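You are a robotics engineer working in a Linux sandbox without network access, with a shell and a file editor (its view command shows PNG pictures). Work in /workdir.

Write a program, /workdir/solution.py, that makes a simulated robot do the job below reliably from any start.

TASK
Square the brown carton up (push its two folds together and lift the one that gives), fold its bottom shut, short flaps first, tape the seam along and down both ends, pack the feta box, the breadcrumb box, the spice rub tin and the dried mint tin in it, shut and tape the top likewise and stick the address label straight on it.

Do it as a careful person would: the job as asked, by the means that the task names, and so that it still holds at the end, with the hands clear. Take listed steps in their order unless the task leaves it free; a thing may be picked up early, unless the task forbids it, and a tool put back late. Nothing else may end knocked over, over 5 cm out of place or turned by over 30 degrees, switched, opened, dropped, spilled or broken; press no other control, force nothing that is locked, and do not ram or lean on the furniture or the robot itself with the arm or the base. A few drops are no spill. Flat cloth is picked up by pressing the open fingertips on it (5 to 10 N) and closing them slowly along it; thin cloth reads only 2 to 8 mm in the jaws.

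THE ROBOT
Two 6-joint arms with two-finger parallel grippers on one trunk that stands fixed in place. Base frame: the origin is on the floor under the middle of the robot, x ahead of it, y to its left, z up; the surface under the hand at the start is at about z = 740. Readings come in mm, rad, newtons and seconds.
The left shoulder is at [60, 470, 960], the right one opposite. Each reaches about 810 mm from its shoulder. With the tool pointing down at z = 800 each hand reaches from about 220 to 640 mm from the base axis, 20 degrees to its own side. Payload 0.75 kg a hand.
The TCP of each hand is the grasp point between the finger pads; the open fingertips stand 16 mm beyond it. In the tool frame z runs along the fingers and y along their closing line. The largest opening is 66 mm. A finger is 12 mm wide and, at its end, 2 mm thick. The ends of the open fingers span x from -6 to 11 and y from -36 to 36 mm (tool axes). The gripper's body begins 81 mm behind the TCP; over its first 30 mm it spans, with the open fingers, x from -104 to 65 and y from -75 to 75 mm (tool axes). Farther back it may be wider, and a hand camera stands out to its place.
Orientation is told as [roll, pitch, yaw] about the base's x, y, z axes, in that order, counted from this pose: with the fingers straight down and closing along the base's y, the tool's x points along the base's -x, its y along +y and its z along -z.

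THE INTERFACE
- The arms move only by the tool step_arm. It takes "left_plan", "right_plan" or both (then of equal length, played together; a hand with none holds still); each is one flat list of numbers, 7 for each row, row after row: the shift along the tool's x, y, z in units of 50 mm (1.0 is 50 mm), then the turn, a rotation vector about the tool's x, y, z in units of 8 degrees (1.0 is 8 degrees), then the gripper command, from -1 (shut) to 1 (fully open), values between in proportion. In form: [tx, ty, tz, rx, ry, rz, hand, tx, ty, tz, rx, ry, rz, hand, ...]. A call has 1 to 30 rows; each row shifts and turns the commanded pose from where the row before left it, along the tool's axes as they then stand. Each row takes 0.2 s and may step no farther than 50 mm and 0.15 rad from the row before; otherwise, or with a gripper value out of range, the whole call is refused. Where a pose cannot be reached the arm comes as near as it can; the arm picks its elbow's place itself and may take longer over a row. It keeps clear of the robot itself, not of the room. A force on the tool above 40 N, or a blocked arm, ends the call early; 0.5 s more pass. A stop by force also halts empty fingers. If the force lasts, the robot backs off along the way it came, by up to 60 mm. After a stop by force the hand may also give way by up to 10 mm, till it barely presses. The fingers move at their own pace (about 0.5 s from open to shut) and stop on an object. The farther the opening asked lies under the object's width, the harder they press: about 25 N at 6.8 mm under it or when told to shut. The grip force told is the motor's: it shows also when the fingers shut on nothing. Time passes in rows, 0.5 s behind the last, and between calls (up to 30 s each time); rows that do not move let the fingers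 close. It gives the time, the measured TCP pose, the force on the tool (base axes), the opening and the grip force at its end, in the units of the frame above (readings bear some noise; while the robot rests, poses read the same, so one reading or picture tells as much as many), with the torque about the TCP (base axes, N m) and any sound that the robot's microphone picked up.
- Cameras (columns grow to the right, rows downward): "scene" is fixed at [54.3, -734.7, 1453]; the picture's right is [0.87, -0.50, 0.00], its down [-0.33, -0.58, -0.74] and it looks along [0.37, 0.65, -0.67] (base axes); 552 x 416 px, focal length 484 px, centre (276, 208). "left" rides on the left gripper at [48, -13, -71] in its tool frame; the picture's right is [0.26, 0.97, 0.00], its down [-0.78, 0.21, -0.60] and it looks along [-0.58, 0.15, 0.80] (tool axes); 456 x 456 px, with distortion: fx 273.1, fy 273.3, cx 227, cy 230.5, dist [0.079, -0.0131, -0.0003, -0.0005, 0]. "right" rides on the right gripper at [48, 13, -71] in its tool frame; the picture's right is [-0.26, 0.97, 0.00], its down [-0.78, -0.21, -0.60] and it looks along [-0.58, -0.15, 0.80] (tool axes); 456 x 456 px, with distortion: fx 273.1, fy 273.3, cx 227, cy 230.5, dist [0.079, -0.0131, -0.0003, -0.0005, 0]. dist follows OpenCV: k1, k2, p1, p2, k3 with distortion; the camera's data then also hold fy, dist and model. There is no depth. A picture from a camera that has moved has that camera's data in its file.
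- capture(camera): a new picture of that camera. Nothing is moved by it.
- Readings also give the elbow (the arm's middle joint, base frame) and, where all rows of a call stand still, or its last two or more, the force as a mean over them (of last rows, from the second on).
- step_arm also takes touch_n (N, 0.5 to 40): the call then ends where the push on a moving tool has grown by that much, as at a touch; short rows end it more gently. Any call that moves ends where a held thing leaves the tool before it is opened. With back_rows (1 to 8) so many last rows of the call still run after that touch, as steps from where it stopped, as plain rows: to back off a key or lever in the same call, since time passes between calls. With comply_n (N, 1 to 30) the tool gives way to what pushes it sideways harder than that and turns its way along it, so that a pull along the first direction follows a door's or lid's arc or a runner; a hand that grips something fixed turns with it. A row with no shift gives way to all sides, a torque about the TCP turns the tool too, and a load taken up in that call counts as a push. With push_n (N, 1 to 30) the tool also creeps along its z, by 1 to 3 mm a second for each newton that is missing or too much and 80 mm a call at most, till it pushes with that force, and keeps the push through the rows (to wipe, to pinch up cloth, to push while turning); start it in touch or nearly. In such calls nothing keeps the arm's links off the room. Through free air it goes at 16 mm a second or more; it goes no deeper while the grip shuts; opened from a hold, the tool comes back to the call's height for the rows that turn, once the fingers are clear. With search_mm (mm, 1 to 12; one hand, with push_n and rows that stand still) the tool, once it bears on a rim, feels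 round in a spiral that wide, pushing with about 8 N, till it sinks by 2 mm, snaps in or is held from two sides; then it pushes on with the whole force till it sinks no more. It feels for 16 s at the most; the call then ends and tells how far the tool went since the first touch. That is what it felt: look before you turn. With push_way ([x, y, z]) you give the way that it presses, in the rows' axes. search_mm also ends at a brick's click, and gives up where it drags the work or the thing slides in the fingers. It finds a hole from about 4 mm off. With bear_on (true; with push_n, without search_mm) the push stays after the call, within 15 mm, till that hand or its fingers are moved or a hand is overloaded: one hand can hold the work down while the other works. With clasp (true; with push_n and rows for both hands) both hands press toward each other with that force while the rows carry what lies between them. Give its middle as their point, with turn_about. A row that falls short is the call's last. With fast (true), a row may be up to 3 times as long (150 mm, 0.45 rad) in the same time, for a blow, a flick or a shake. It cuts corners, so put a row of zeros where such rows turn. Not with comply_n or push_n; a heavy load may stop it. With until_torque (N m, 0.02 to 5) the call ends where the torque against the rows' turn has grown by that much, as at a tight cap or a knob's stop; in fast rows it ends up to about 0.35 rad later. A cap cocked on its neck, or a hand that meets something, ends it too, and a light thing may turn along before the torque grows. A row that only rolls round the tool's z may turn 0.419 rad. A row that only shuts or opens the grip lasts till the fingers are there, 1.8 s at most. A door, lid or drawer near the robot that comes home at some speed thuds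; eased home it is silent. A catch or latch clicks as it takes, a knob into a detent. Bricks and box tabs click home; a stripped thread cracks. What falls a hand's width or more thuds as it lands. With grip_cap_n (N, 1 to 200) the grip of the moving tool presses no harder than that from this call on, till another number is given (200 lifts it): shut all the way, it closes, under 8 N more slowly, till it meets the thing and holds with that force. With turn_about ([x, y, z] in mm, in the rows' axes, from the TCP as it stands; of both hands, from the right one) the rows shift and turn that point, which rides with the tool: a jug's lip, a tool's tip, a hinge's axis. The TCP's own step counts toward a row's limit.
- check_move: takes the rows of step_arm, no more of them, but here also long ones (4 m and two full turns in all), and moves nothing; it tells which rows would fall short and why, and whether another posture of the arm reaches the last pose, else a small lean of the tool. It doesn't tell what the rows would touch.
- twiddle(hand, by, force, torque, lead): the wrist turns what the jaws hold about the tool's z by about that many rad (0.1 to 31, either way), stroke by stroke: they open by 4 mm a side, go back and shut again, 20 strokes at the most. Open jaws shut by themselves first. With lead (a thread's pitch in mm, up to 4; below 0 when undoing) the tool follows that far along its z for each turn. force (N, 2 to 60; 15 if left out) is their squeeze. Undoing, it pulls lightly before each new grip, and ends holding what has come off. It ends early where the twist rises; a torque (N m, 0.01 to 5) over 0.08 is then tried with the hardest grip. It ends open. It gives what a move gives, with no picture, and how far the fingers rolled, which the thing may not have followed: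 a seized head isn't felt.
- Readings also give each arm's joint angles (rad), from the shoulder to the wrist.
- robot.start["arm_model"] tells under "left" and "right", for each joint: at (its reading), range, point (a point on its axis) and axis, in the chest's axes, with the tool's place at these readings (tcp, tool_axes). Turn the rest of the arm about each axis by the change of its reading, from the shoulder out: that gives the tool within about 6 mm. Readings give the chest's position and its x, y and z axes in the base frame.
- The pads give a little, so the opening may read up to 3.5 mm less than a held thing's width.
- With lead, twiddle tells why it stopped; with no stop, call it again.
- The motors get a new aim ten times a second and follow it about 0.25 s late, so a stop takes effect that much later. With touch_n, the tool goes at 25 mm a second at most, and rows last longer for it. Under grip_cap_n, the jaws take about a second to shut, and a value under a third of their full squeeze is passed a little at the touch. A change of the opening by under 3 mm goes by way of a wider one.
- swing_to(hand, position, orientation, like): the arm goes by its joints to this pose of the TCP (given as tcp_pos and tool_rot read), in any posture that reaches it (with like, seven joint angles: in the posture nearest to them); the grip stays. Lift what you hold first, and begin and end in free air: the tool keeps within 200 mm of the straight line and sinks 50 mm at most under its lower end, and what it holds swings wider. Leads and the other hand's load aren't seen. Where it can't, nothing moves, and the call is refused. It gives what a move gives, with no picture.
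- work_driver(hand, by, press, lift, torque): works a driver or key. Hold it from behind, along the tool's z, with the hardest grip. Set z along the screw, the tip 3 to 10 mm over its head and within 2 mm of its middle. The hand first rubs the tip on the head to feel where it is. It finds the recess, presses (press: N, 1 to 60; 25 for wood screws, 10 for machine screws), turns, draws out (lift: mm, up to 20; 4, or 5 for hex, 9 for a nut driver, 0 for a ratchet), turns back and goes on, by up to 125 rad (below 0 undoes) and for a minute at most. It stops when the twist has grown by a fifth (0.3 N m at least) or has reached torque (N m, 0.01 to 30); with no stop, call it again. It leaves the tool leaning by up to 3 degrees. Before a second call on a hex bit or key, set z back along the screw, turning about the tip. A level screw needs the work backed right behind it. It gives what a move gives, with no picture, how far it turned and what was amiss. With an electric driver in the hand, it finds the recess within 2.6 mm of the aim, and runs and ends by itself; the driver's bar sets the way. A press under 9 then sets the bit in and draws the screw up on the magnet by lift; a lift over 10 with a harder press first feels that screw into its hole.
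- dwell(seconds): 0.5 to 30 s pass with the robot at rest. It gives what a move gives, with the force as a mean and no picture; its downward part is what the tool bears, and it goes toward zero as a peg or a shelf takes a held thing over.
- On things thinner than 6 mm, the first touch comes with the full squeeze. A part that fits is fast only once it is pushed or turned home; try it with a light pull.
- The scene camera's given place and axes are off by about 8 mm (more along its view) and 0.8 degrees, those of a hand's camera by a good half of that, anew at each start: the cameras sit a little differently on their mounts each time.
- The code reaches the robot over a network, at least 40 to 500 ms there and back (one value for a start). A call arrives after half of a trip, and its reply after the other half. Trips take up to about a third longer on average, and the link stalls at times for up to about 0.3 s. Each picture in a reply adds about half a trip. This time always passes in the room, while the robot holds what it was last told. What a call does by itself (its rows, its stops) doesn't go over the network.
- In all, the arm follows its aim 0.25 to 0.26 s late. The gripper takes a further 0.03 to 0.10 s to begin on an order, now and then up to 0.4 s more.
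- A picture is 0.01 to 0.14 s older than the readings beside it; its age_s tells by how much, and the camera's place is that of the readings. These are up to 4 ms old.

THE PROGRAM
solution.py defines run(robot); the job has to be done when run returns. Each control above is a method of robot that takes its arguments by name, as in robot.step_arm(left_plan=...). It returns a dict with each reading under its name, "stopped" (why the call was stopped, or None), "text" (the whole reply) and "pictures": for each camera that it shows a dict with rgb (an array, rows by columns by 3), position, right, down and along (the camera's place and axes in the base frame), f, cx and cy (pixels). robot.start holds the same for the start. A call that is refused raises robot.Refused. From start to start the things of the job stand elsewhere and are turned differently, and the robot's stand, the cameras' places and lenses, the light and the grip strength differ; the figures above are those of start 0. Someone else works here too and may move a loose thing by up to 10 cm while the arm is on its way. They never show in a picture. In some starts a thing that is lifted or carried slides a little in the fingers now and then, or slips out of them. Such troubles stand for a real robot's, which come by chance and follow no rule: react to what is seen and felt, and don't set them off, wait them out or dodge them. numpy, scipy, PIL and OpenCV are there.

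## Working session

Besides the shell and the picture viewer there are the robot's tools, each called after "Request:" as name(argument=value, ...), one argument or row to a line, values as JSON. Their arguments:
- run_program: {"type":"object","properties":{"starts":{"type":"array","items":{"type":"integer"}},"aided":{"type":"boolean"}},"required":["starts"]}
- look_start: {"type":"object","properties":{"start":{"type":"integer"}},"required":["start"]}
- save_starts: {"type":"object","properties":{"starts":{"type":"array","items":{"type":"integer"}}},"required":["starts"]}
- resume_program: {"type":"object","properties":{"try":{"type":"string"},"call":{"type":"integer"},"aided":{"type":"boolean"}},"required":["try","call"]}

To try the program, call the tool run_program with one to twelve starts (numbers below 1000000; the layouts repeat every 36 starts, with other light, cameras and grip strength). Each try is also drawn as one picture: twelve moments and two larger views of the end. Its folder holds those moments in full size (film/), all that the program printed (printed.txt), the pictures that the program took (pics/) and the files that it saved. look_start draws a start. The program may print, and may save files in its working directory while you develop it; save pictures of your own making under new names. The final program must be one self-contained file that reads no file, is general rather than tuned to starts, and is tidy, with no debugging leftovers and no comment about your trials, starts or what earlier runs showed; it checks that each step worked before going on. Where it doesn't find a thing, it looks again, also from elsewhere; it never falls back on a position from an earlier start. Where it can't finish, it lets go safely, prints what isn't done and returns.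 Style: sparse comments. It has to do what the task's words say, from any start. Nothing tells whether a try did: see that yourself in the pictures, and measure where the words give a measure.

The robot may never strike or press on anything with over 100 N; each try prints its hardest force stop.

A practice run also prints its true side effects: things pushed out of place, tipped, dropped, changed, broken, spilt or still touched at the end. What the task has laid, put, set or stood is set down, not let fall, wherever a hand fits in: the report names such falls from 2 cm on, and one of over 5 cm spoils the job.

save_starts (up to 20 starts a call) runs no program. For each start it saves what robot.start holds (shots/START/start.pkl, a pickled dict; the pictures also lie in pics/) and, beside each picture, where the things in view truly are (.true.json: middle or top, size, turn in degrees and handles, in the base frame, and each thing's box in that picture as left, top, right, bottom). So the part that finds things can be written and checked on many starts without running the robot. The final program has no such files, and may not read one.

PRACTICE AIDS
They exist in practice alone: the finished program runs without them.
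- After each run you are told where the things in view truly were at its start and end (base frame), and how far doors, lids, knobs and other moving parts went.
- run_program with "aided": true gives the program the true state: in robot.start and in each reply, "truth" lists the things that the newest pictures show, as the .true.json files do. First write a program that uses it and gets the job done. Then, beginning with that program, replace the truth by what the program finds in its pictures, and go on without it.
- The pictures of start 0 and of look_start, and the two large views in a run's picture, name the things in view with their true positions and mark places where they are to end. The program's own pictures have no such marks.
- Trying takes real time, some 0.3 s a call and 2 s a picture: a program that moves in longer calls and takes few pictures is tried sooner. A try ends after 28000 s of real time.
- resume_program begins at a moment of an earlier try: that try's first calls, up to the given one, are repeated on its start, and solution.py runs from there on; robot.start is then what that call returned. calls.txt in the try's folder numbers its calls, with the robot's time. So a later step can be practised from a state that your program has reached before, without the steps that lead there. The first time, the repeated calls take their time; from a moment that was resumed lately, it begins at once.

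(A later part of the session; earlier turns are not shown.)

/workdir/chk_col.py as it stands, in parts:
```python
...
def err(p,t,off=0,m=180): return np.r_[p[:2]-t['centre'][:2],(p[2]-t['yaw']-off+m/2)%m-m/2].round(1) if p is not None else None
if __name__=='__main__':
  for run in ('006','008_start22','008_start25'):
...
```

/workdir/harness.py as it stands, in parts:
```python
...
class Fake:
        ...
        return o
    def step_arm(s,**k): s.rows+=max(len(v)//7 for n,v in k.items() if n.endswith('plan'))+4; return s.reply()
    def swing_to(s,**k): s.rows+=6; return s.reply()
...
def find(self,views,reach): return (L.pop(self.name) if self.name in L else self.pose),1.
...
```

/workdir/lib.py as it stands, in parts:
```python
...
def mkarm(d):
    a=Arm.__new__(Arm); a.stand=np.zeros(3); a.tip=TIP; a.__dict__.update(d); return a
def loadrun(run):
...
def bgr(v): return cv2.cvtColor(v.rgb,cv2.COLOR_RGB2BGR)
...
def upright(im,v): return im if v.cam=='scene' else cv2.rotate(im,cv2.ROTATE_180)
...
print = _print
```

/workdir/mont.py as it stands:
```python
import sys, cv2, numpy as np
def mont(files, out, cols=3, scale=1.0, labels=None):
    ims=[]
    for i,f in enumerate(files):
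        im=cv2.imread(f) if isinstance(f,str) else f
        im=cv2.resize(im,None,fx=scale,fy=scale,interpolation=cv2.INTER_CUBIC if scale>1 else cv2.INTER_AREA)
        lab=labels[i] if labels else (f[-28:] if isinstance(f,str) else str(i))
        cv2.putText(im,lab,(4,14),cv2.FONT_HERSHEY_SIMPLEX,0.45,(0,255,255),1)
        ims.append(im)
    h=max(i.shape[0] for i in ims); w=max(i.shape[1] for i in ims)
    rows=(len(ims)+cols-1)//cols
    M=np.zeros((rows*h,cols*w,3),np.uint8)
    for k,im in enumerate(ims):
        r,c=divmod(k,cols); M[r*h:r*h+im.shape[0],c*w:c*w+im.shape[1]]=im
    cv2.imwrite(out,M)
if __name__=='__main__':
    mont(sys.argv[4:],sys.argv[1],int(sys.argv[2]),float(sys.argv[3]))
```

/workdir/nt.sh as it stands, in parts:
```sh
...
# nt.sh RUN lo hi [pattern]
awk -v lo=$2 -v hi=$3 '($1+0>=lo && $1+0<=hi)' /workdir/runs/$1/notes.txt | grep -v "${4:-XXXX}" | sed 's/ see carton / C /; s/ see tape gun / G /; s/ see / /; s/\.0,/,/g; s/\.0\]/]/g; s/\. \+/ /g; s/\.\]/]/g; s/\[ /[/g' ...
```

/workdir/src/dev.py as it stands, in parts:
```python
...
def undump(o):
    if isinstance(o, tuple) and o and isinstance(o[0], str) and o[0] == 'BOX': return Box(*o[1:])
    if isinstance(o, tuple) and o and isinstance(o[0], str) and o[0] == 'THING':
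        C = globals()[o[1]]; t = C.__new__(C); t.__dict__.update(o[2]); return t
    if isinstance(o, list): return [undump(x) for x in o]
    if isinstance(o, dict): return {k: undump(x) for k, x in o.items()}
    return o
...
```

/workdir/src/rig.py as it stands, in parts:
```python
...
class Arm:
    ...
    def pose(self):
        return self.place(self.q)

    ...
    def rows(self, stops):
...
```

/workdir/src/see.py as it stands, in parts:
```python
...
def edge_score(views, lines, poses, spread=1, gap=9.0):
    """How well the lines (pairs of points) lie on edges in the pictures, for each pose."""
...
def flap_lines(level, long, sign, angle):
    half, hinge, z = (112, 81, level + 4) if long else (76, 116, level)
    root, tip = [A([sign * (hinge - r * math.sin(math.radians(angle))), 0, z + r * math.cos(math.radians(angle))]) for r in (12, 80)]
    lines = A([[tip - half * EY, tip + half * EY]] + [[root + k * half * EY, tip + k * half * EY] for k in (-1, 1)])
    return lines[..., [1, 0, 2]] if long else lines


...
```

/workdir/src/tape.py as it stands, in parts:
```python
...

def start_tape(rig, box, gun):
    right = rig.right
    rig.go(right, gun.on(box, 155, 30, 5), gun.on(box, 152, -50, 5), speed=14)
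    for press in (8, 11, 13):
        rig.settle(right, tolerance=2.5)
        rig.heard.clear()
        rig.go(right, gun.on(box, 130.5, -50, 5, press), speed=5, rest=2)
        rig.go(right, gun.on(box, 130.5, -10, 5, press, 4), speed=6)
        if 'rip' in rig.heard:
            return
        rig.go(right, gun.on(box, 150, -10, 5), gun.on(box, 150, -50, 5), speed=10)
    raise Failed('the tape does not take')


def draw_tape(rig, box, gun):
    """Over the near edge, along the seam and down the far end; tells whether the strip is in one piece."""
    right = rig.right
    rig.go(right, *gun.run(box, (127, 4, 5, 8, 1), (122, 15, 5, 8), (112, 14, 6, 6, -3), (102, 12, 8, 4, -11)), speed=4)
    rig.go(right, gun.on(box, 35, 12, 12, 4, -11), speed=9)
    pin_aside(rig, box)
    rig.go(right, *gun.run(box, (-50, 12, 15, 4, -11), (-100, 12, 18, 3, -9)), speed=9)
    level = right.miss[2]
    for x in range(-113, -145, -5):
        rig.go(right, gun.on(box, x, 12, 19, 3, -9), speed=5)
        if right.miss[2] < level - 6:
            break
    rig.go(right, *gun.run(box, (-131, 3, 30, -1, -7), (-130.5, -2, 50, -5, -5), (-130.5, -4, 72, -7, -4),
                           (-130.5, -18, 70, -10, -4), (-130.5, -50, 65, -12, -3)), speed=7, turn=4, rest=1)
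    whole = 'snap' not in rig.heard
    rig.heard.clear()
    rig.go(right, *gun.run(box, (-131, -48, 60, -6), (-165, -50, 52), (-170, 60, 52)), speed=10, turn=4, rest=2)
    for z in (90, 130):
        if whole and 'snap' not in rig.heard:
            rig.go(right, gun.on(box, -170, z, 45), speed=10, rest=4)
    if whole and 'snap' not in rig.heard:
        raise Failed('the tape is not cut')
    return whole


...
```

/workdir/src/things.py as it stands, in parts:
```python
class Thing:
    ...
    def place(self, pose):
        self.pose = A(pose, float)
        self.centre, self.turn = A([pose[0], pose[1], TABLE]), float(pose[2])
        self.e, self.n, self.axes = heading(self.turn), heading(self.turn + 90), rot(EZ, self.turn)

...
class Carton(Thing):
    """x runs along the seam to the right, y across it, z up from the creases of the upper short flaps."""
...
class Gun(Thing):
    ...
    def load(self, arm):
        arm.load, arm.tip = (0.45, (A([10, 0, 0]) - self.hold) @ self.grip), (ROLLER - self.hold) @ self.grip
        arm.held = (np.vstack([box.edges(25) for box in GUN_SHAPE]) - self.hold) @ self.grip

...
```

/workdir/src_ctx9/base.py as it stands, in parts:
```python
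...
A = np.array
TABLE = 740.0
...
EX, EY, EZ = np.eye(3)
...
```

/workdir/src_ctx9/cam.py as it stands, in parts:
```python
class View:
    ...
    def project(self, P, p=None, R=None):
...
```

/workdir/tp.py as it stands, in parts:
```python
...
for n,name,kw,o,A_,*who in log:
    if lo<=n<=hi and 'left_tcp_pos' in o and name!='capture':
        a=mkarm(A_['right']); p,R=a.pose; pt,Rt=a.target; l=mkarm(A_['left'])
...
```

View /workdir/runs/063_start3/film.png

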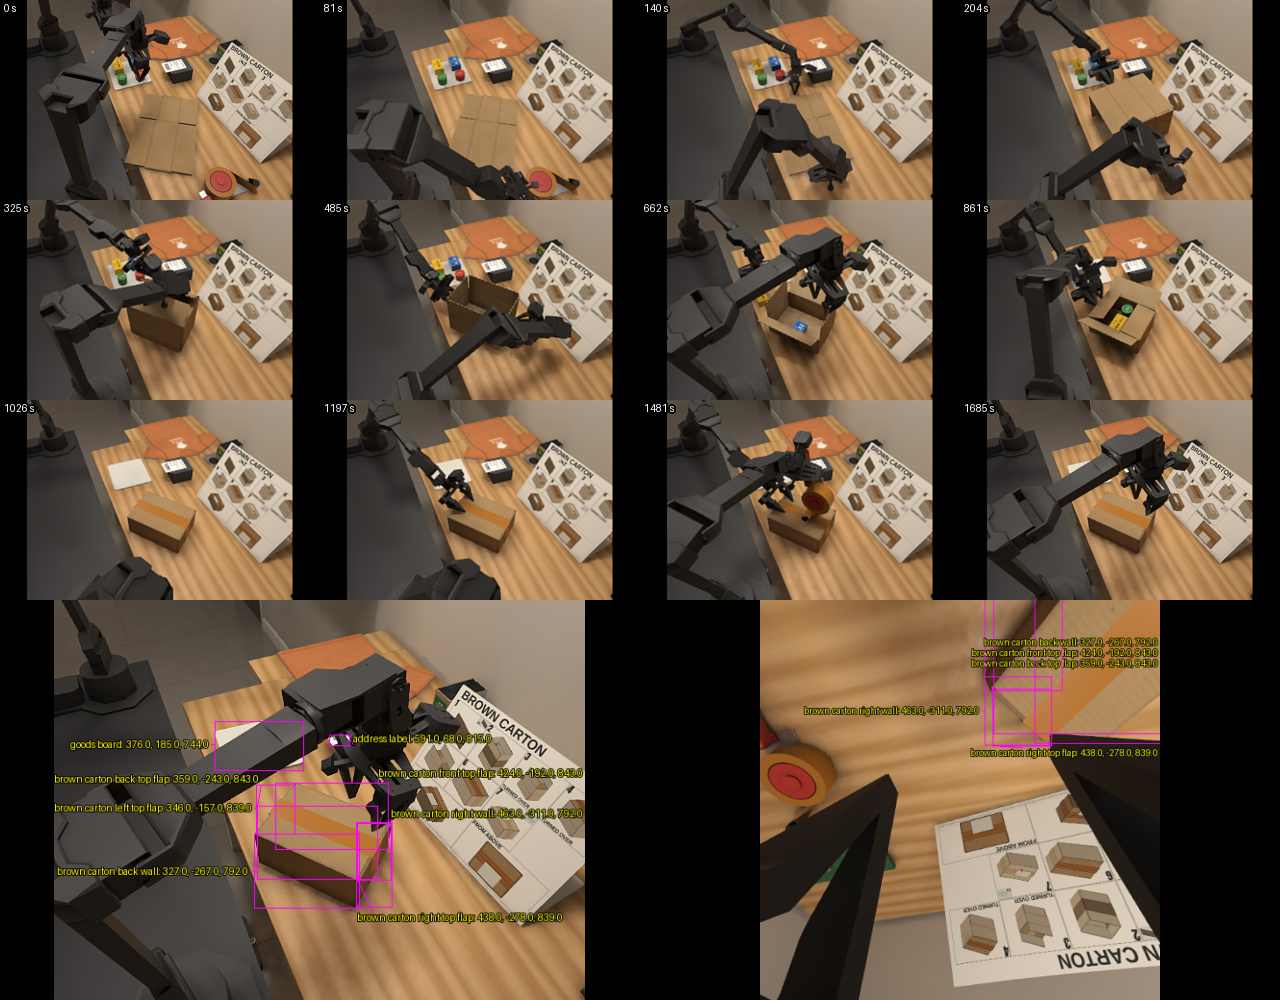

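```bash
cd /workdir; cat lib.py | head -60; python3 - <<'E'
from lib import *
for r in ('063_start3','063_start29'):
    log,V,arms=loadrun(r); print([(v['n'] if isinstance(v,dict) else v.n, (v['cam'] if isinstance(v,dict) else v.cam)) for v in (V.values() if isinstance(V,dict) else V) if 195<(v['n'] if isinstance(v,dict) else v.n)<560])
E
```

```text
import os, pickle, sys
for f in 'base cam body rig calib see things square carry fold tape pack label main dev'.split():
    if os.path.exists(f'/workdir/src/{f}.py'): exec(compile(open(f'/workdir/src/{f}.py').read(),f'/workdir/src/{f}.py','exec'))
from mont import mont
np.set_printoptions(suppress=True, linewidth=170, precision=2)
import glob
def rundir(run): return sorted(glob.glob(f'/workdir/runs/{run}*'))[0]
def mkarm(d):
    a=Arm.__new__(Arm); a.stand=np.zeros(3); a.tip=TIP; a.__dict__.update(d); return a
def loadrun(run):
    L=pickle.load(open(rundir(run)+'/log.pkl','rb')); V=[]; last=L['log'][-1][4]
    arms={h:mkarm(last[h]) for h in SIDE}
    for e in L['views']:
        v=View.__new__(View); v.__dict__.update(e['view']); v.n=e['n']; v.who=e.get('who'); v.cam=e['cam']; v.truth={t['name']:t for t in e['truth'] or []}; v.arms={h:mkarm(e['arms'][h]) for h in SIDE}
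        for h in SIDE: v.arms[h].offset=arms[h].offset; v.arms[h].stand=arms[h].stand
        if v.cam!='scene': v.arm=arms[v.cam]; v.p,v.R=v.arm.camera(v.shot)
        V.append(v)
    return L['log'],V,arms
def bgr(v): return cv2.cvtColor(v.rgb,cv2.COLOR_RGB2BGR)
def draw(im,v,P,col=(0,255,0),closed=True,k=1):
    P=A(P,float); Q=np.vstack([np.linspace(a,b,8) for a,b in zip(P,np.roll(P,-1,0))][:None if closed else -1])
    if (((Q-v.p)@v.R[:,2])<10).any(): return
    cv2.polylines(im,[(((v.project(Q)+.5)*k-.5)*16).astype(np.int32)],False,col,1,cv2.LINE_AA,4)
def outline(t):
    s=A(t['size']); c=A(t['centre'])
    if 'tin' in t['name']: a=np.linspace(0,2*np.pi,24); P=np.column_stack([np.cos(a)*s[0]/2,np.sin(a)*s[0]/2,np.full(24,s[2]/2)])
    else: P=A([[-1,-1,1],[1,-1,1],[1,1,1],[-1,1,1]])*s/2
    return P@rot(EZ,t['yaw']).T+c
def flat_outline(T):
    t=T['brown carton']; return A([[-115,-131,10],[275,-131,10],[275,131,10],[-115,131,10]])@rot(EZ,t['yaw']).T+t['centre']
def upright(im,v): return im if v.cam=='scene' else cv2.rotate(im,cv2.ROTATE_180)
def sheet(run,out='v/a.png',cols=4,scale=.8,ns=None):
    log,V,arms=loadrun(run); V=[v for v in V if ns is None or v.n in ns]
    mont([upright(bgr(v),v) for v in V],out,cols,scale,[f'{v.n} {v.cam}' for v in V])

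def zoom(run,point,ns=None,out='v/a.png',cols=4,k=3,w=60,h=45,cam='scene'):
    log,V,arms=loadrun(run); ims=[]; names=[]
    for v in V:
        if v.cam==cam and (ns is None or v.n in ns):
            u=v.project(point).astype(int); im=np.pad(bgr(v),((200,200),(200,200),(0,0)))[u[1]+200-h:u[1]+200+h,u[0]+200-w:u[0]+200+w]
            ims.append(cv2.resize(im,None,fx=k,fy=k,interpolation=cv2.INTER_CUBIC)); names.append(str(v.n))
    mont(ims,out,cols,1,names)
def true_sleeve(v, last={}):
    T=v.truth; t=T.get('brown carton')
    if t: return A([*(A(t['centre'])+79*heading(t['yaw']))[:2],t['yaw']])
def over(v,lines,pose,col=(0,255,0),im=None):
    im=bgr(v) if im is None else im
    for l in placed_at(A(lines,float),pose): draw(im,v,l,col,False)
    return im
print = _print
[(201, 'right'), (205, 'left'), (206, 'right'), (207, 'scene'), (223, 'left'), (224, 'right'), (237, 'left'), (238, 'right'), (248, 'left'), (249, 'right'), (250, 'scene'), (253, 'left'), (256, 'left'), (261, 'left'), (268, 'right'), (271, 'right'), (272, 'scene'), (275, 'left'), (276, 'scene'), (278, 'right'), (281, 'left'), (282, 'right'), (285, 'right'), (290, 'right'), (295, 'right'), (304, 'right'), (307, 'left'), (312, 'left'), (317, 'left'), (325, 'right'), (328, 'right'), (333, 'right'), (346, 'right'), (349, 'left'), (353, 'left'), (358, 'left'), (366, 'right'), (369, 'right'), (374, 'right'), (384, 'right'), (387, 'left'), (390, 'left'), (395, 'left'), (403, 'right'), (407, 'right'), (412, 'right'), (428, 'right'), (431, 'left'), (432, 'right'), (433, 'scene'), (464, 'left'), (465, 'right'), (479, 'left'), (480, 'right'), (481, 'scene'), (488, 'right'), (491, 'right'), (502, 'left'), (504, 'left'), (533, 'right'), (537, 'left'), (538, 'right'), (543, 'right'), (548, 'right')]
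[(219, 'right'), (223, 'left'), (224, 'right'), (225, 'scene'), (239, 'left'), (240, 'right'), (250, 'left'), (251, 'right'), (252, 'scene'), (255, 'right'), (260, 'right'), (266, 'right'), (284, 'right'), (287, 'left'), (292, 'left'), (297, 'left'), (304, 'right'), (309, 'right'), (314, 'right'), (327, 'right'), (330, 'left'), (335, 'left'), (340, 'left'), (350, 'right'), (355, 'right'), (360, 'right'), (374, 'right'), (376, 'right'), (380, 'right'), (385, 'right'), (402, 'right'), (405, 'left'), (406, 'right'), (407, 'scene'), (440, 'left'), (441, 'right'), (457, 'left'), (458, 'right'), (459, 'scene'), (466, 'right'), (471, 'right'), (481, 'left'), (483, 'left'), (513, 'right'), (517, 'left'), (518, 'right'), (524, 'right'), (529, 'right'), (541, 'left'), (543, 'left')]
```

```bash
cd /workdir; python3 - <<'E'
from lib import *
ims=[];names=[]
for r,ns in (('063_start3',(205,206,223,224,537,538,502,504)),('063_start29',(517,518,541,543))):
    log,V,arms=loadrun(r)
    for v in V:
        if v.n in ns:
            im=upright(bgr(v),v); ims.append(np.clip(255*(im/255.)**.6,0,255).astype(np.uint8)); names.append(f'{r[-2:]} {v.n} {v.cam}')
mont(ims,'v/a.png',4,.85,names)
E
```

```text
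(no output)
```

View /workdir/v/a.png

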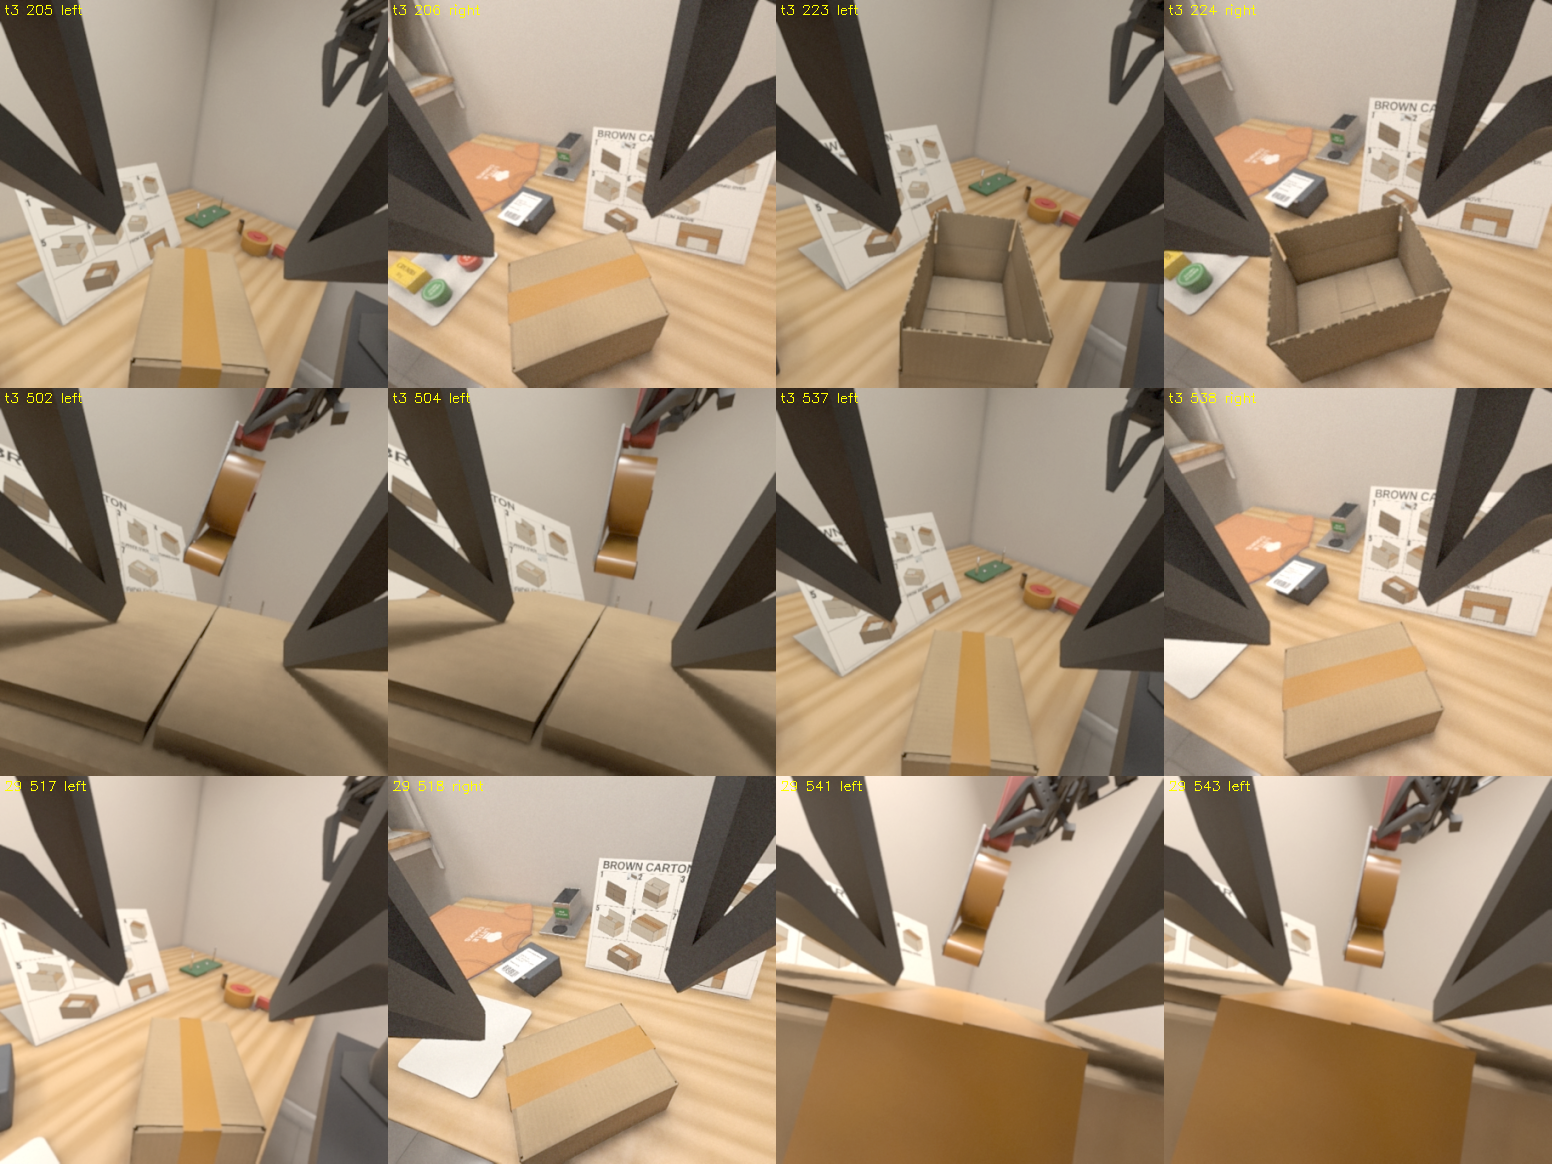

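```bash
cd /workdir; ls runs/063_start3/film/ runs/063_start29/film runs/063_start7/film | tr '\n' ' '; python3 - <<'E'
from lib import *
ims=[];names=[]
for r in ('063_start3','063_start29','063_start7'):
    log,V,arms=loadrun(r)
    sc=[v for v in V if v.cam=='scene']
    for v in sc[4:6]+sc[-2:]:
        u=v.project(A([410,-250,800.])).astype(int); im=bgr(v)[u[1]-85:u[1]+65,u[0]-85:u[0]+85]
        im=cv2.resize(im,None,fx=2.3,fy=2.3,interpolation=cv2.INTER_CUBIC); ims.append(np.clip(255*(im/255.)**.6,0,255).astype(np.uint8)); names.append(f'{r[-2:]} {v.n}')
mont(ims,'v/a.png',4,1,names)
E
```

```text
runs/063_start29/film: 00_0s.png 01_76s.png 02_133s.png 03_192s.png 04_297s.png 05_468s.png 06_674s.png 07_871s.png 08_1050s.png 09_1231s.png 10_1517s.png 11_1698s.png  runs/063_start3/film/: 00_0s.png 01_81s.png 02_140s.png 03_204s.png 04_325s.png 05_485s.png 06_662s.png 07_861s.png 08_1026s.png 09_1197s.png 10_1481s.png 11_1685s.png  runs/063_start7/film: 00_0s.png 01_81s.png 02_123s.png 03_200s.png 04_276s.png 05_433s.png 06_591s.png 07_841s.png 08_960s.png 09_1183s.png 10_1383s.png 11_1624s.png 
```

View /workdir/v/a.png

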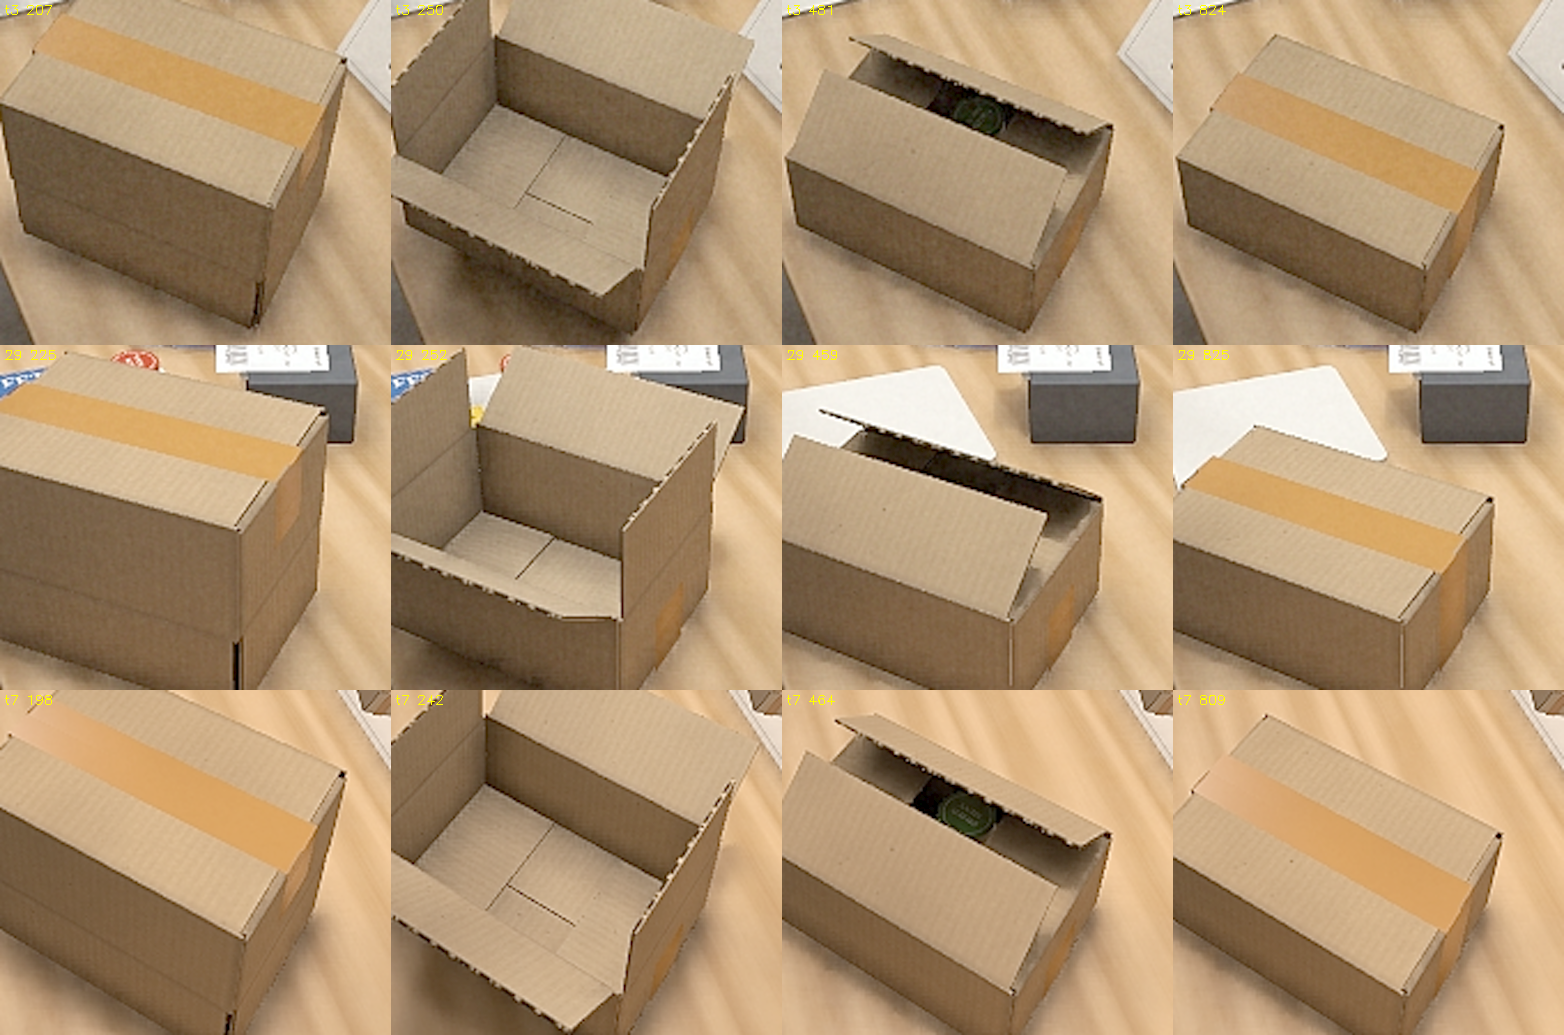

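```bash
cd /workdir; cat > tp2.py <<'E'
import sys; from lib import *
import pickle
for run in sys.argv[1:]:
  log,V,arms=loadrun(run); rows={'S':[],'U':[],'P':[],'F':[]}
  for n,name,kw,o,A_,*who in log:
    if 'left_tcp_pos' in o and name=='step_arm' and who[0] and who[0][0] in ('start_tape','draw_tape'):
        k=4 if n<260 else 8
        st=pickle.load(open(f'runs/{run}/ck_{k}.pkl','rb')); b=st['job']['box'][2]; ax=b['axes']; c=b['centre']+EZ*(b['height']+8)
        a=mkarm(A_['right']); p,R=a.pose; pt,Rt=a.target
        r=(p+R@a.tip-c)@ax; pu=a.push@ax; h=str(o.get('heard') or '').replace(', ','').replace('rip','r').replace('snap','S')
        s=f'{n}:{r[0]:.0f},{r[1]:.0f},{r[2]:.0f} o{a.opening:.1f} {h}'
        if pu[0]<-7 and abs(pu[2])<.1: rows['S'].append(s)
        elif pu[0]<-7 and pu[2]>3: rows['U'].append(s)
        elif pu[0]>11: rows['F'].append(s)
        elif pu[0]>3: rows['P'].append(s)
  print(run)
  for k,v in rows.items(): print(' ',k,' | '.join(v))
E
python3 tp2.py 063_start3 063_start29 063_start7 063_start11; grep -n "rip\|snap" runs/063_start3/calls.txt | head -5; sed -n 518,519p runs/063_start3/calls.txt | cut -c1-300; python3 - <<'E'
from lib import *
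log,V,arms=loadrun('063_start3')
for e in log:
    if e[0]==518: print(e[3]['text'])
E
```

```text
063_start3
  S 178:118,-5,-51 o22.6 r | 508:120,-4,-51 o22.3 r | 564:118,-4,-51 o22.5 r | 621:118,-4,-52 o22.6 rSr | 679:119,-5,-52 o22.5 r | 735:119,-4,-52 o22.5 r | 793:118,-5,-51 o22.5 r
  U 179:117,-0,-6 o22.8 r | 509:117,0,-5 o22.6 r | 565:115,1,-7 o22.6 r | 622:116,1,-8 o22.6 Sr | 680:117,2,-7 o22.6 r | 736:117,1,-8 o22.6 SrSr | 794:117,0,-8 o22.6 SrSr
  P 187:-127,-3,-13 o22.1  | 517:-128,-1,-17 o22.1 rr | 573:-127,-2,-16 o22.1 r | 630:-128,-2,-15 o22.2 r | 690:-127,-1,-15 o22.1 rr | 745:-127,-3,-16 o22.2 rr | 802:-125,-0,-19 o22.3 r
  F 188:-123,-5,-51 o22.3 r | 518:-121,-1,-52 o22.6 rSr | 574:-122,-3,-50 o22.3 rSr | 631:-122,-2,-52 o22.8 rSr | 691:-121,-2,-51 o22.6 Sr | 746:-122,-3,-52 o22.6 rSr | 803:-120,-2,-53 o22.9 rSr
063_start29
  S 194:118,-6,-53 o23.2  | 486:116,-6,-53 o23.4 rSr | 546:116,-8,-54 o23.4 rSr | 606:118,-2,-50 o23.2 rSr | 668:117,-6,-55 o23.3 rSrSr | 731:118,-6,-54 o23.0 r | 791:118,-4,-55 o23.3 rSr
  U 195:115,-1,-8 o23.3 r | 487:116,-2,-10 o23.3 Srr | 547:115,-4,-9 o23.4 Sr | 607:117,2,-7 o23.2 Sr | 669:116,0,-10 o23.3 Sr | 732:118,-1,-10 o23.2 Sr | 792:117,-1,-11 o23.3 Sr
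  P 204:-128,-2,-18 o22.3 rr | 496:-129,-5,-19 o22.0 r | 555:-130,-4,-21 o21.8 r | 616:-127,-4,-18 o22.6 r | 680:-127,-6,-20 o22.3 rr | 743:-126,-5,-20 o22.8 r | 801:-125,-7,-21 o22.2 rr
  F 205:-120,-5,-53 o23.4 r | 497:-123,-6,-53 o22.8 rSr | 556:-124,-7,-56 o22.4 rSr | 617:-121,-6,-53 o23.3 r | 681:-120,-7,-53 o23.2 r | 744:-121,-7,-54 o23.3 rSr | 802:-120,-10,-55 o22.9 
063_start7
  S 169:119,-8,-55 o22.4 r | 489:118,-5,-52 o22.4 r | 549:119,-6,-53 o22.1 r | 602:117,-7,-52 o22.4 r | 661:117,-7,-53 o22.4 r | 718:119,-6,-52 o22.1 r | 775:118,-5,-51 o22.4 r
  U 170:118,-2,-8 o22.4 r | 490:117,1,-7 o22.4 rr | 550:115,1,-3 o22.4 r | 603:115,2,-4 o22.4 r | 662:116,1,-8 o22.4 r | 719:117,0,-5 o22.4 r | 776:115,1,-5 o22.4 r
  P 178:-127,-0,-16 o22.1 r | 500:-128,-0,-16 o22.1 r | 559:-127,-0,-16 o22.1 rr | 614:-127,-1,-14 o22.1 r | 670:-128,1,-17 o22.1 rr | 728:-129,1,-14 o22.1 r | 787:-131,-0,-13 o22.1 
  F 179:-120,-2,-53 o22.8 r | 501:-122,-2,-54 o22.8 rSr | 560:-121,-2,-53 o22.8 rSr | 615:-121,-2,-52 o22.4 rSr | 671:-122,-0,-53 o22.8 Sr | 729:-124,-1,-52 o22.4 rSr | 788:-125,-2,-52 o22.4 rSr
063_start11
  S 184:120,-7,-54 o22.6 
  U 185:118,-3,-8 o22.6 r
  P 195:-128,-3,-20 o22.0 r
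  F 196:-124,-4,-54 o22.6 r
518 995.1 s step_arm
519 999.5 s step_arm
time_s: 995.1
left_tcp_pos: [387.6, -123.7, 857.5]
left_tool_rot: [0.007, -0.965, -1.772]
left_contact_force: [0.2, -0.9, 24.0]
left_torque: [-0.11, 0.03, -0.07]
left_opening: 0.0
left_gripper_force: 25.7
left_joint angles: [0.878, 0.976, 0.0, 0.962, -2.068, -0.808, 1.625]
left_elbow: [240.0, 253.0, 1079.2]
right_tcp_pos: [226.3, 13.1, 896.9]
right_tool_rot: [-1.222, -0.264, 1.312]
right_contact_force: [-6.1, 17.4, -7.7]
right_torque: [0.67, 0.41, -0.18]
right_opening: 22.6
right_gripper_force: 33.0
right_joint angles: [1.609, 0.819, 0.0, 1.309, -1.18, 1.557, 0.867]
right_elbow: [50.0, -210.1, 1121.8]
right joints allow a turn about the tool's z of: [2.094, -3.84]
chest position: [-0.3, 0.3, 960.0]
chest axes: [[1.0, 0.0, 0.0004], [0.0, 1.0, -0.0002], [-0.0004, 0.0002, 1.0]]
heard: rip, snap, rip
```

```bash
cd /workdir; python3 - <<'E'
from lib import *
import pickle
ims=[]
for r in ('063_start3','063_start11'):
    log,V,arms=loadrun(r)
    st=pickle.load(open(f'runs/{r}/ck_1.pkl','rb')); b=undump(st['world'])['leaflet'][0]
    yy,zz=np.meshgrid(np.arange(230,-230,-.4),np.arange(175,-175,-.4))
    P=b.centre+np.dstack([0*yy-5,yy,zz])@b.axes.T
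    best=[]
    for v in V:
        uv=v.project(P[::20,::20]); ok=(uv>0).all(-1)&(uv<456).all(-1)&(((P[::20,::20]-v.p)@v.R[:,2])>0)
        best.append((ok.mean()/np.linalg.norm(v.p-b.centre)**1.5*1e4,v.n,v))
    best.sort(key=lambda e:-e[0]); print([(round(a,2),n) for a,n,_ in best[:6]])
    for _,n,v in best[:2]:
        uv=v.project(P).astype(np.float32); ims.append(cv2.remap(bgr(v),uv[...,0],uv[...,1],cv2.INTER_CUBIC))
mont(ims,'v/a.png',2,.68)
E
```

```text
[(np.float64(1.64), 28), (np.float64(0.79), 617), (np.float64(0.79), 619), (np.float64(0.79), 787), (np.float64(0.79), 789), (np.float64(0.78), 675)]
[(np.float64(1.05), 28), (np.float64(0.64), 180), (np.float64(0.64), 182), (np.float64(0.6), 62), (np.float64(0.55), 61), (np.float64(0.53), 233)]
```

View /workdir/v/a.png

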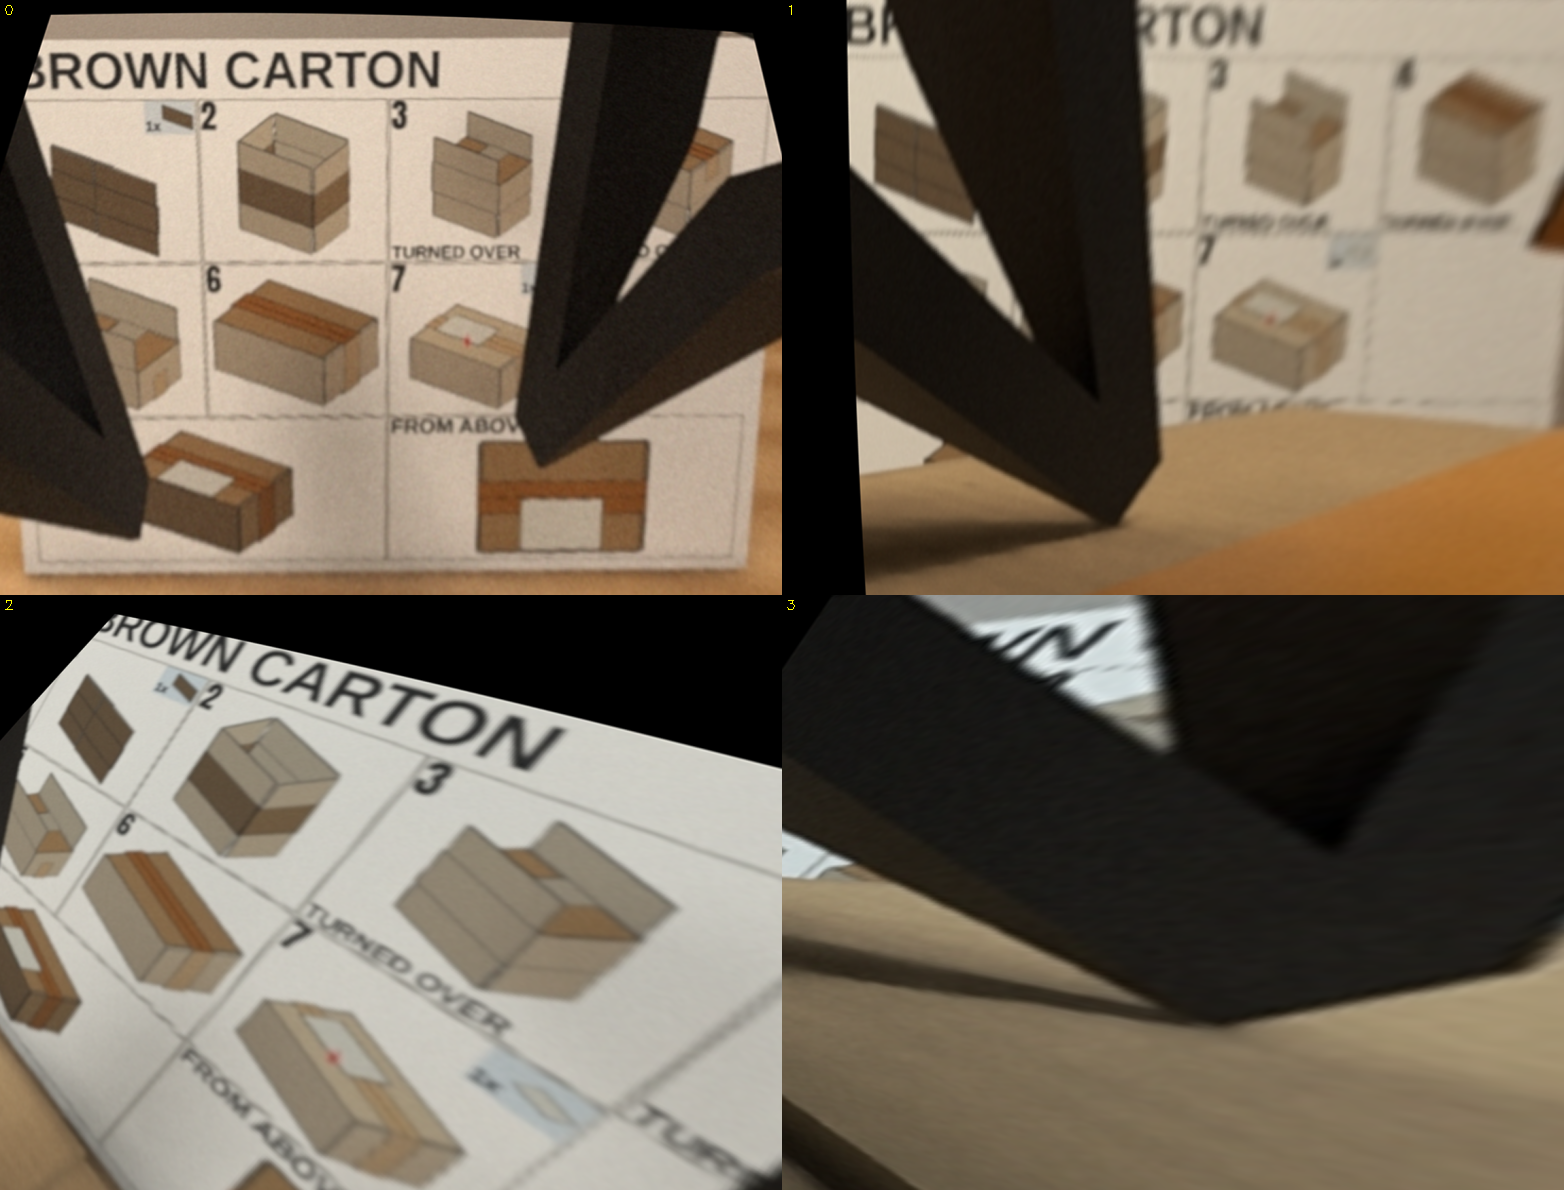

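```bash
cd /workdir; sed -n 60,125p src/see.py; cat src/cam.py | sed -n 1,39p
```

```text
        way = np.round(np.arctan2(dv, du) * 8 / math.pi) % 8
        found = map_coordinates(edge_maps(view, spread), [way, v, u], order=int(spread == 1))
        total, seen = total + found.sum(1), seen + (found != 0).sum(1)
    return total / np.maximum(seen, len(first) * min(0.8 * len(views), 1 + 0.3 * len(views)))


def fit_edges(views, lines, guess, reach):
    """The pose within reach of the guess at which the lines fit best, and its score."""
    size = max(4, round(max(reach[:2]) / 16))
    poses = pose_grid(guess, reach, (size, size, size / 2))
    coarse = np.concatenate([edge_score(views, lines, part, size | 1, 22) for part in np.array_split(poses, 1 + len(poses) // 3000)])
    best, fits = guess, []
    for _ in range(7):
        coarse[(np.abs(poses - best) <= A([2, 2, 1]) * size * bool(fits)).all(1)] = -1
        best = climb(lambda p: edge_score(views, lines, p, 3), best, (3, 3, 1.5), 1)[0]
        fits.append(climb(lambda p: edge_score(views, lines, p), best, (1.5, 1.5, 0.8), 3))
        best = poses[coarse.argmax()]
    return max(fits, key=lambda fit: fit[1] - 0.03 * math.dist(fit[0][:2], guess[:2]) / max(150, *reach[:2]))


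def sleeve_lines(angle):
    """The edges that show while the lying carton's walls stand at the angle."""
    rise = 160 * A([math.cos(math.radians(angle)), 0, math.sin(math.radians(angle))])
    left, foot = A([-196, 0, TABLE + 6]), A([36, 0, TABLE + 6])
    top, right = left + rise + 2 * EZ, foot + rise + EZ
    rims = [(left, top), (top, right)] + [(foot, right)] * (angle > 20)
    lines = [[a + unit(b - a) * 4 + 130.5 * k * EY, b - unit(b - a) * 4 + 130.5 * k * EY] for a, b in rims for k in (-1, 1)]
    lines += [[p - 48 * EY, p + 48 * EY] for p in [left, right] + [top] * (angle > 20) + [foot - 5 * EZ] * (angle > 60)]
    slots = [left + 3 * EX, right - 3 * EX, top + 4 * EX, top - unit(rise) * 2]
    return A(lines + [[p + 55 * k * EY, p + 126 * k * EY] for p in slots for k in (-1, 1)])


def flap_lines(level, long, sign, angle):
    half, hinge, z = (112, 81, level + 4) if long else (76, 116, level)
    root, tip = [A([sign * (hinge - r * math.sin(math.radians(angle))), 0, z + r * math.cos(math.radians(angle))]) for r in (12, 80)]
    lines = A([[tip - half * EY, tip + half * EY]] + [[root + k * half * EY, tip + k * half * EY] for k in (-1, 1)])
    return lines[..., [1, 0, 2]] if long else lines


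def carton_lines(z, short, long):
    """The edges of the standing carton that show from above: its rim at level z, its flaps at these angles."""
    lines = [[(118 * i, 83 * j, z - 90), (118 * i, 83 * j, z - 4)] for i in (-1, 1) for j in (-1, 1)]
    for sign, a, b in zip((-1, 1), short, long):
        lines += list(flap_lines(z, False, sign, a)) if a < 75 else [[(117 * sign, -80, z + 5), (117 * sign, 80, z + 5)]]
        lines += list(flap_lines(z, True, sign, b)) if b < 75 else []
        lines += [] if -20 < b < 30 else [[(-114, 82.5 * sign, z + 6), (114, 82.5 * sign, z + 6)]]
    return A(lines)


@functools.lru_cache(64)
def tint(view, colour):
    """1 where the picture has the colour, -1 where it hasn't, 0 behind the fingers or in glare."""
    rgb = cv2.blur(view.rgb, (3, 3))
    hue, sat, val = cv2.split(cv2.cvtColor(rgb, cv2.COLOR_RGB2HSV).astype(int))
    chroma = np.ptp(rgb, axis=2)
    wood = np.median(np.r_[hue[(hue > 12) & (hue < 20) & (sat > 70) & (val > 100)], [16] * 3000])
    mask = {'blue': (hue > 98) & (hue < 125) & (chroma > 16) & ((sat > 45) | (val > 130)),
            'yellow': (hue > wood + 2) & (hue < 33) & (chroma > 55) & (sat > 90),
            'red': ((hue < 8) | (hue > 170)) & (chroma > 35) & (sat > 70),
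            'green': (hue > 33) & (hue < 88) & (chroma > 14),
            'white': (val > 150) & (sat < 72)}[colour].astype(np.uint8)
    mask = cv2.morphologyEx(cv2.morphologyEx(mask, cv2.MORPH_OPEN, np.ones((3, 3))), cv2.MORPH_CLOSE, np.ones((7, 7)))
    for patch in cv2.findContours(mask, cv2.RETR_EXTERNAL, cv2.CHAIN_APPROX_SIMPLE)[0]:
        hull = cv2.convexHull(patch)
        if colour != 'white' and cv2.contourArea(patch) > 0.6 * cv2.contourArea(hull):
            cv2.fillConvexPoly(mask, hull, 1)
class View:
    """A picture with its camera; R holds the picture's right, down and along as columns."""

    def __init__(self, pic):
        self.rgb = np.ascontiguousarray(pic['rgb'])
        self.p = A(pic['position'], float)
        u, _, vt = np.linalg.svd(np.column_stack([pic['right'], pic['down'], pic['along']]))
        self.R = u @ vt
        self.f = A([pic['f'], pic.get('fy', pic['f'])], float)
        self.c = A([pic['cx'], pic['cy']], float)
        self.dist = A(pic.get('dist', np.zeros(5)), float)
        self.h, self.w = self.rgb.shape[:2]

    def project(self, P, p=None, R=None):
        X = (np.asarray(P, float) - (self.p if p is None else p)) @ (self.R if R is None else R)
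        z = np.maximum(X[..., 2], 1.0)
        x, y = X[..., 0] / z, X[..., 1] / z
        k1, k2, p1, p2, _ = self.dist
        r2 = np.minimum(x * x + y * y, 3.0)
        k = 1 + k1 * r2 + k2 * r2 * r2
        return np.stack([x * k + 2 * p1 * x * y + p2 * (r2 + 2 * x * x),
                         y * k + p1 * (r2 + 2 * y * y) + 2 * p2 * x * y], -1) * self.f + self.c

    def rays(self, uv):
        n = (np.asarray(uv, float).reshape(-1, 2) - self.c) / self.f
        n = cv2.undistortPoints(n.reshape(-1, 1, 2), np.eye(3), self.dist).reshape(-1, 2)
        return np.column_stack([n, np.ones(len(n))]) @ self.R.T

    def on_level(self, uv, z):
        d = self.rays(uv)
        return self.p + d * ((z - self.p[2]) / np.minimum(d[:, 2], -1e-3))[:, None]

    def sample(self, image, P):
        """The image's values where the points lie; 0 outside the picture."""
        P = np.asarray(P, float)
        uv = self.project(P.reshape(-1, 3))
        uv[(P.reshape(-1, 3) - self.p) @ self.R[:, 2] < 15] = -9
        values = [map_coordinates(layer, uv.T[::-1], order=1) for layer in np.atleast_3d(image).transpose(2, 0, 1)]
        return np.stack(values, -1).reshape(P.shape[:-1] + image.shape[2:])
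```

```bash
cd /workdir; cat > t_flap.py <<'E'
from lib import *
import re
def dataset(runs):
  for d in runs:
    run=os.path.basename(d); log,V,arms=loadrun(run); d4=None
    for line in open(d+'/notes.txt'):
        if line.startswith('D4@'): d4=True
        m=re.match(r'(\d+) see carton (\d) (\S+) \[(.*?)\] mv=\S+ err=\S+ (\[.*?\]) (\[.*?\]) (.*)',line)
        if m and int(m[2])>1:
            n=int(m[1]); views=[v for v in V if v.n<=n and v.cam!='scene'][-int(m[2]):]; t=[int(x) for x in m[7].split()]
            if len(t)<4: continue
            back,front,left,right=t
            yield run,n,views,Carton([float(x) for x in m[4].split()],'top' if d4 else 'bottom'),[left,right],[back,front] if d4 else [front,back]
if __name__=='__main__':
  rows=[]
  for run,n,views,box,short,long in dataset(sorted(glob.glob('runs/063_*'))+sorted(glob.glob('runs/061_*'))):
    if n>545: continue
    box.short,box.long=short,long; box.place(box.find(views,12)[0])
    for lg,ang in ((False,short),(True,long)):
        for sign,t in zip((-1,1),ang):
            angles=np.arange(-90 if lg else -30,61,3)
            S=A([[edge_score(vs, flap_lines(TABLE+box.height,lg,sign,a), box.pose[None],3)[0] for a in angles] for vs in (views,views[:1],views[1:2])])
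            near=np.abs(angles-t)<9
            rows.append((run,n,box.side,lg,sign,t,S[0][near].max() if near.any() else np.nan,S[0][~near].max(),angles[~near][S[0][~near].argmax()]))
  import collections
  G=collections.defaultdict(list)
  for r in rows: G[r[2],r[3],r[4],int(round(r[5]/45))].append(r)
  for k in sorted(G):
    g=G[k]; tr=A([r[6] for r in g]); fa=A([r[7] for r in g]); print(k,len(g),'true',np.sort(tr)[[0,1,len(g)//2]],'false',np.sort(fa)[[-1,-2,len(g)//2]],g[fa.argmax()][8],'margin',np.nanmin(tr-fa).round(2) if k[3]<2 else '')
E
python3 t_flap.py
```

```text
('bottom', False, -1, 0) 10 true [0.31 0.33 0.37] false [0.11 0.08 0.06] 48 margin 0.2
('bottom', False, -1, 2) 31 true [nan nan nan] false [0.23 0.23 0.11] 3 margin 
('bottom', False, 1, 0) 10 true [0.29 0.31 0.33] false [0.2  0.19 0.16] 57 margin 0.14
('bottom', False, 1, 2) 31 true [nan nan nan] false [0.2  0.19 0.11] 0 margin 
('bottom', True, -1, 0) 24 true [-0.   -0.    0.39] false [0.12 0.1  0.06] -72 margin -0.06
('bottom', True, -1, 1) 8 true [0.24 0.3  0.33] false [0.21 0.17 0.15] 42 margin 0.08
('bottom', True, -1, 2) 9 true [nan nan nan] false [0.18 0.18 0.15] -21 margin 
('bottom', True, 1, 0) 24 true [0.17 0.18 0.34] false [0.14 0.12 0.08] 45 margin 0.06
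('bottom', True, 1, 1) 8 true [0.26 0.3  0.33] false [0.28 0.21 0.16] 42 margin 0.02
('bottom', True, 1, 2) 9 true [nan nan nan] false [0.21 0.21 0.18] -18 margin 
('top', False, -1, 0) 17 true [0.28 0.32 0.39] false [0.16 0.16 0.12] 15 margin 0.2
('top', False, -1, 2) 21 true [nan nan nan] false [0.24 0.23 0.13] 9 margin 
('top', False, 1, 0) 17 true [0.29 0.3  0.42] false [0.21 0.2  0.18] 51 margin 0.11
('top', False, 1, 2) 21 true [nan nan nan] false [0.17 0.16 0.13] 51 margin 
('top', True, -1, -1) 16 true [0.21 0.22 0.24] false [0.21 0.16 0.14] -42 margin 0.07
('top', True, -1, 0) 4 true [0.37 0.38 0.4 ] false [0.06 0.05 0.05] -30 margin 0.34
('top', True, -1, 1) 3 true [0.29 0.31 0.31] false [0.17 0.12 0.12] 60 margin 0.14
('top', True, -1, 2) 15 true [nan nan nan] false [0.26 0.25 0.19] 9 margin 
('top', True, 1, -1) 16 true [0.29 0.29 0.37] false [0.3  0.29 0.28] -63 margin 0.04
('top', True, 1, 0) 4 true [0.34 0.35 0.36] false [0.08 0.08 0.08] 36 margin 0.27
('top', True, 1, 1) 3 true [0.34 0.35 0.35] false [0.09 0.07 0.07] 3 margin 0.26
('top', True, 1, 2) 15 true [nan nan nan] false [0.32 0.32 0.27] -3 margin 
```

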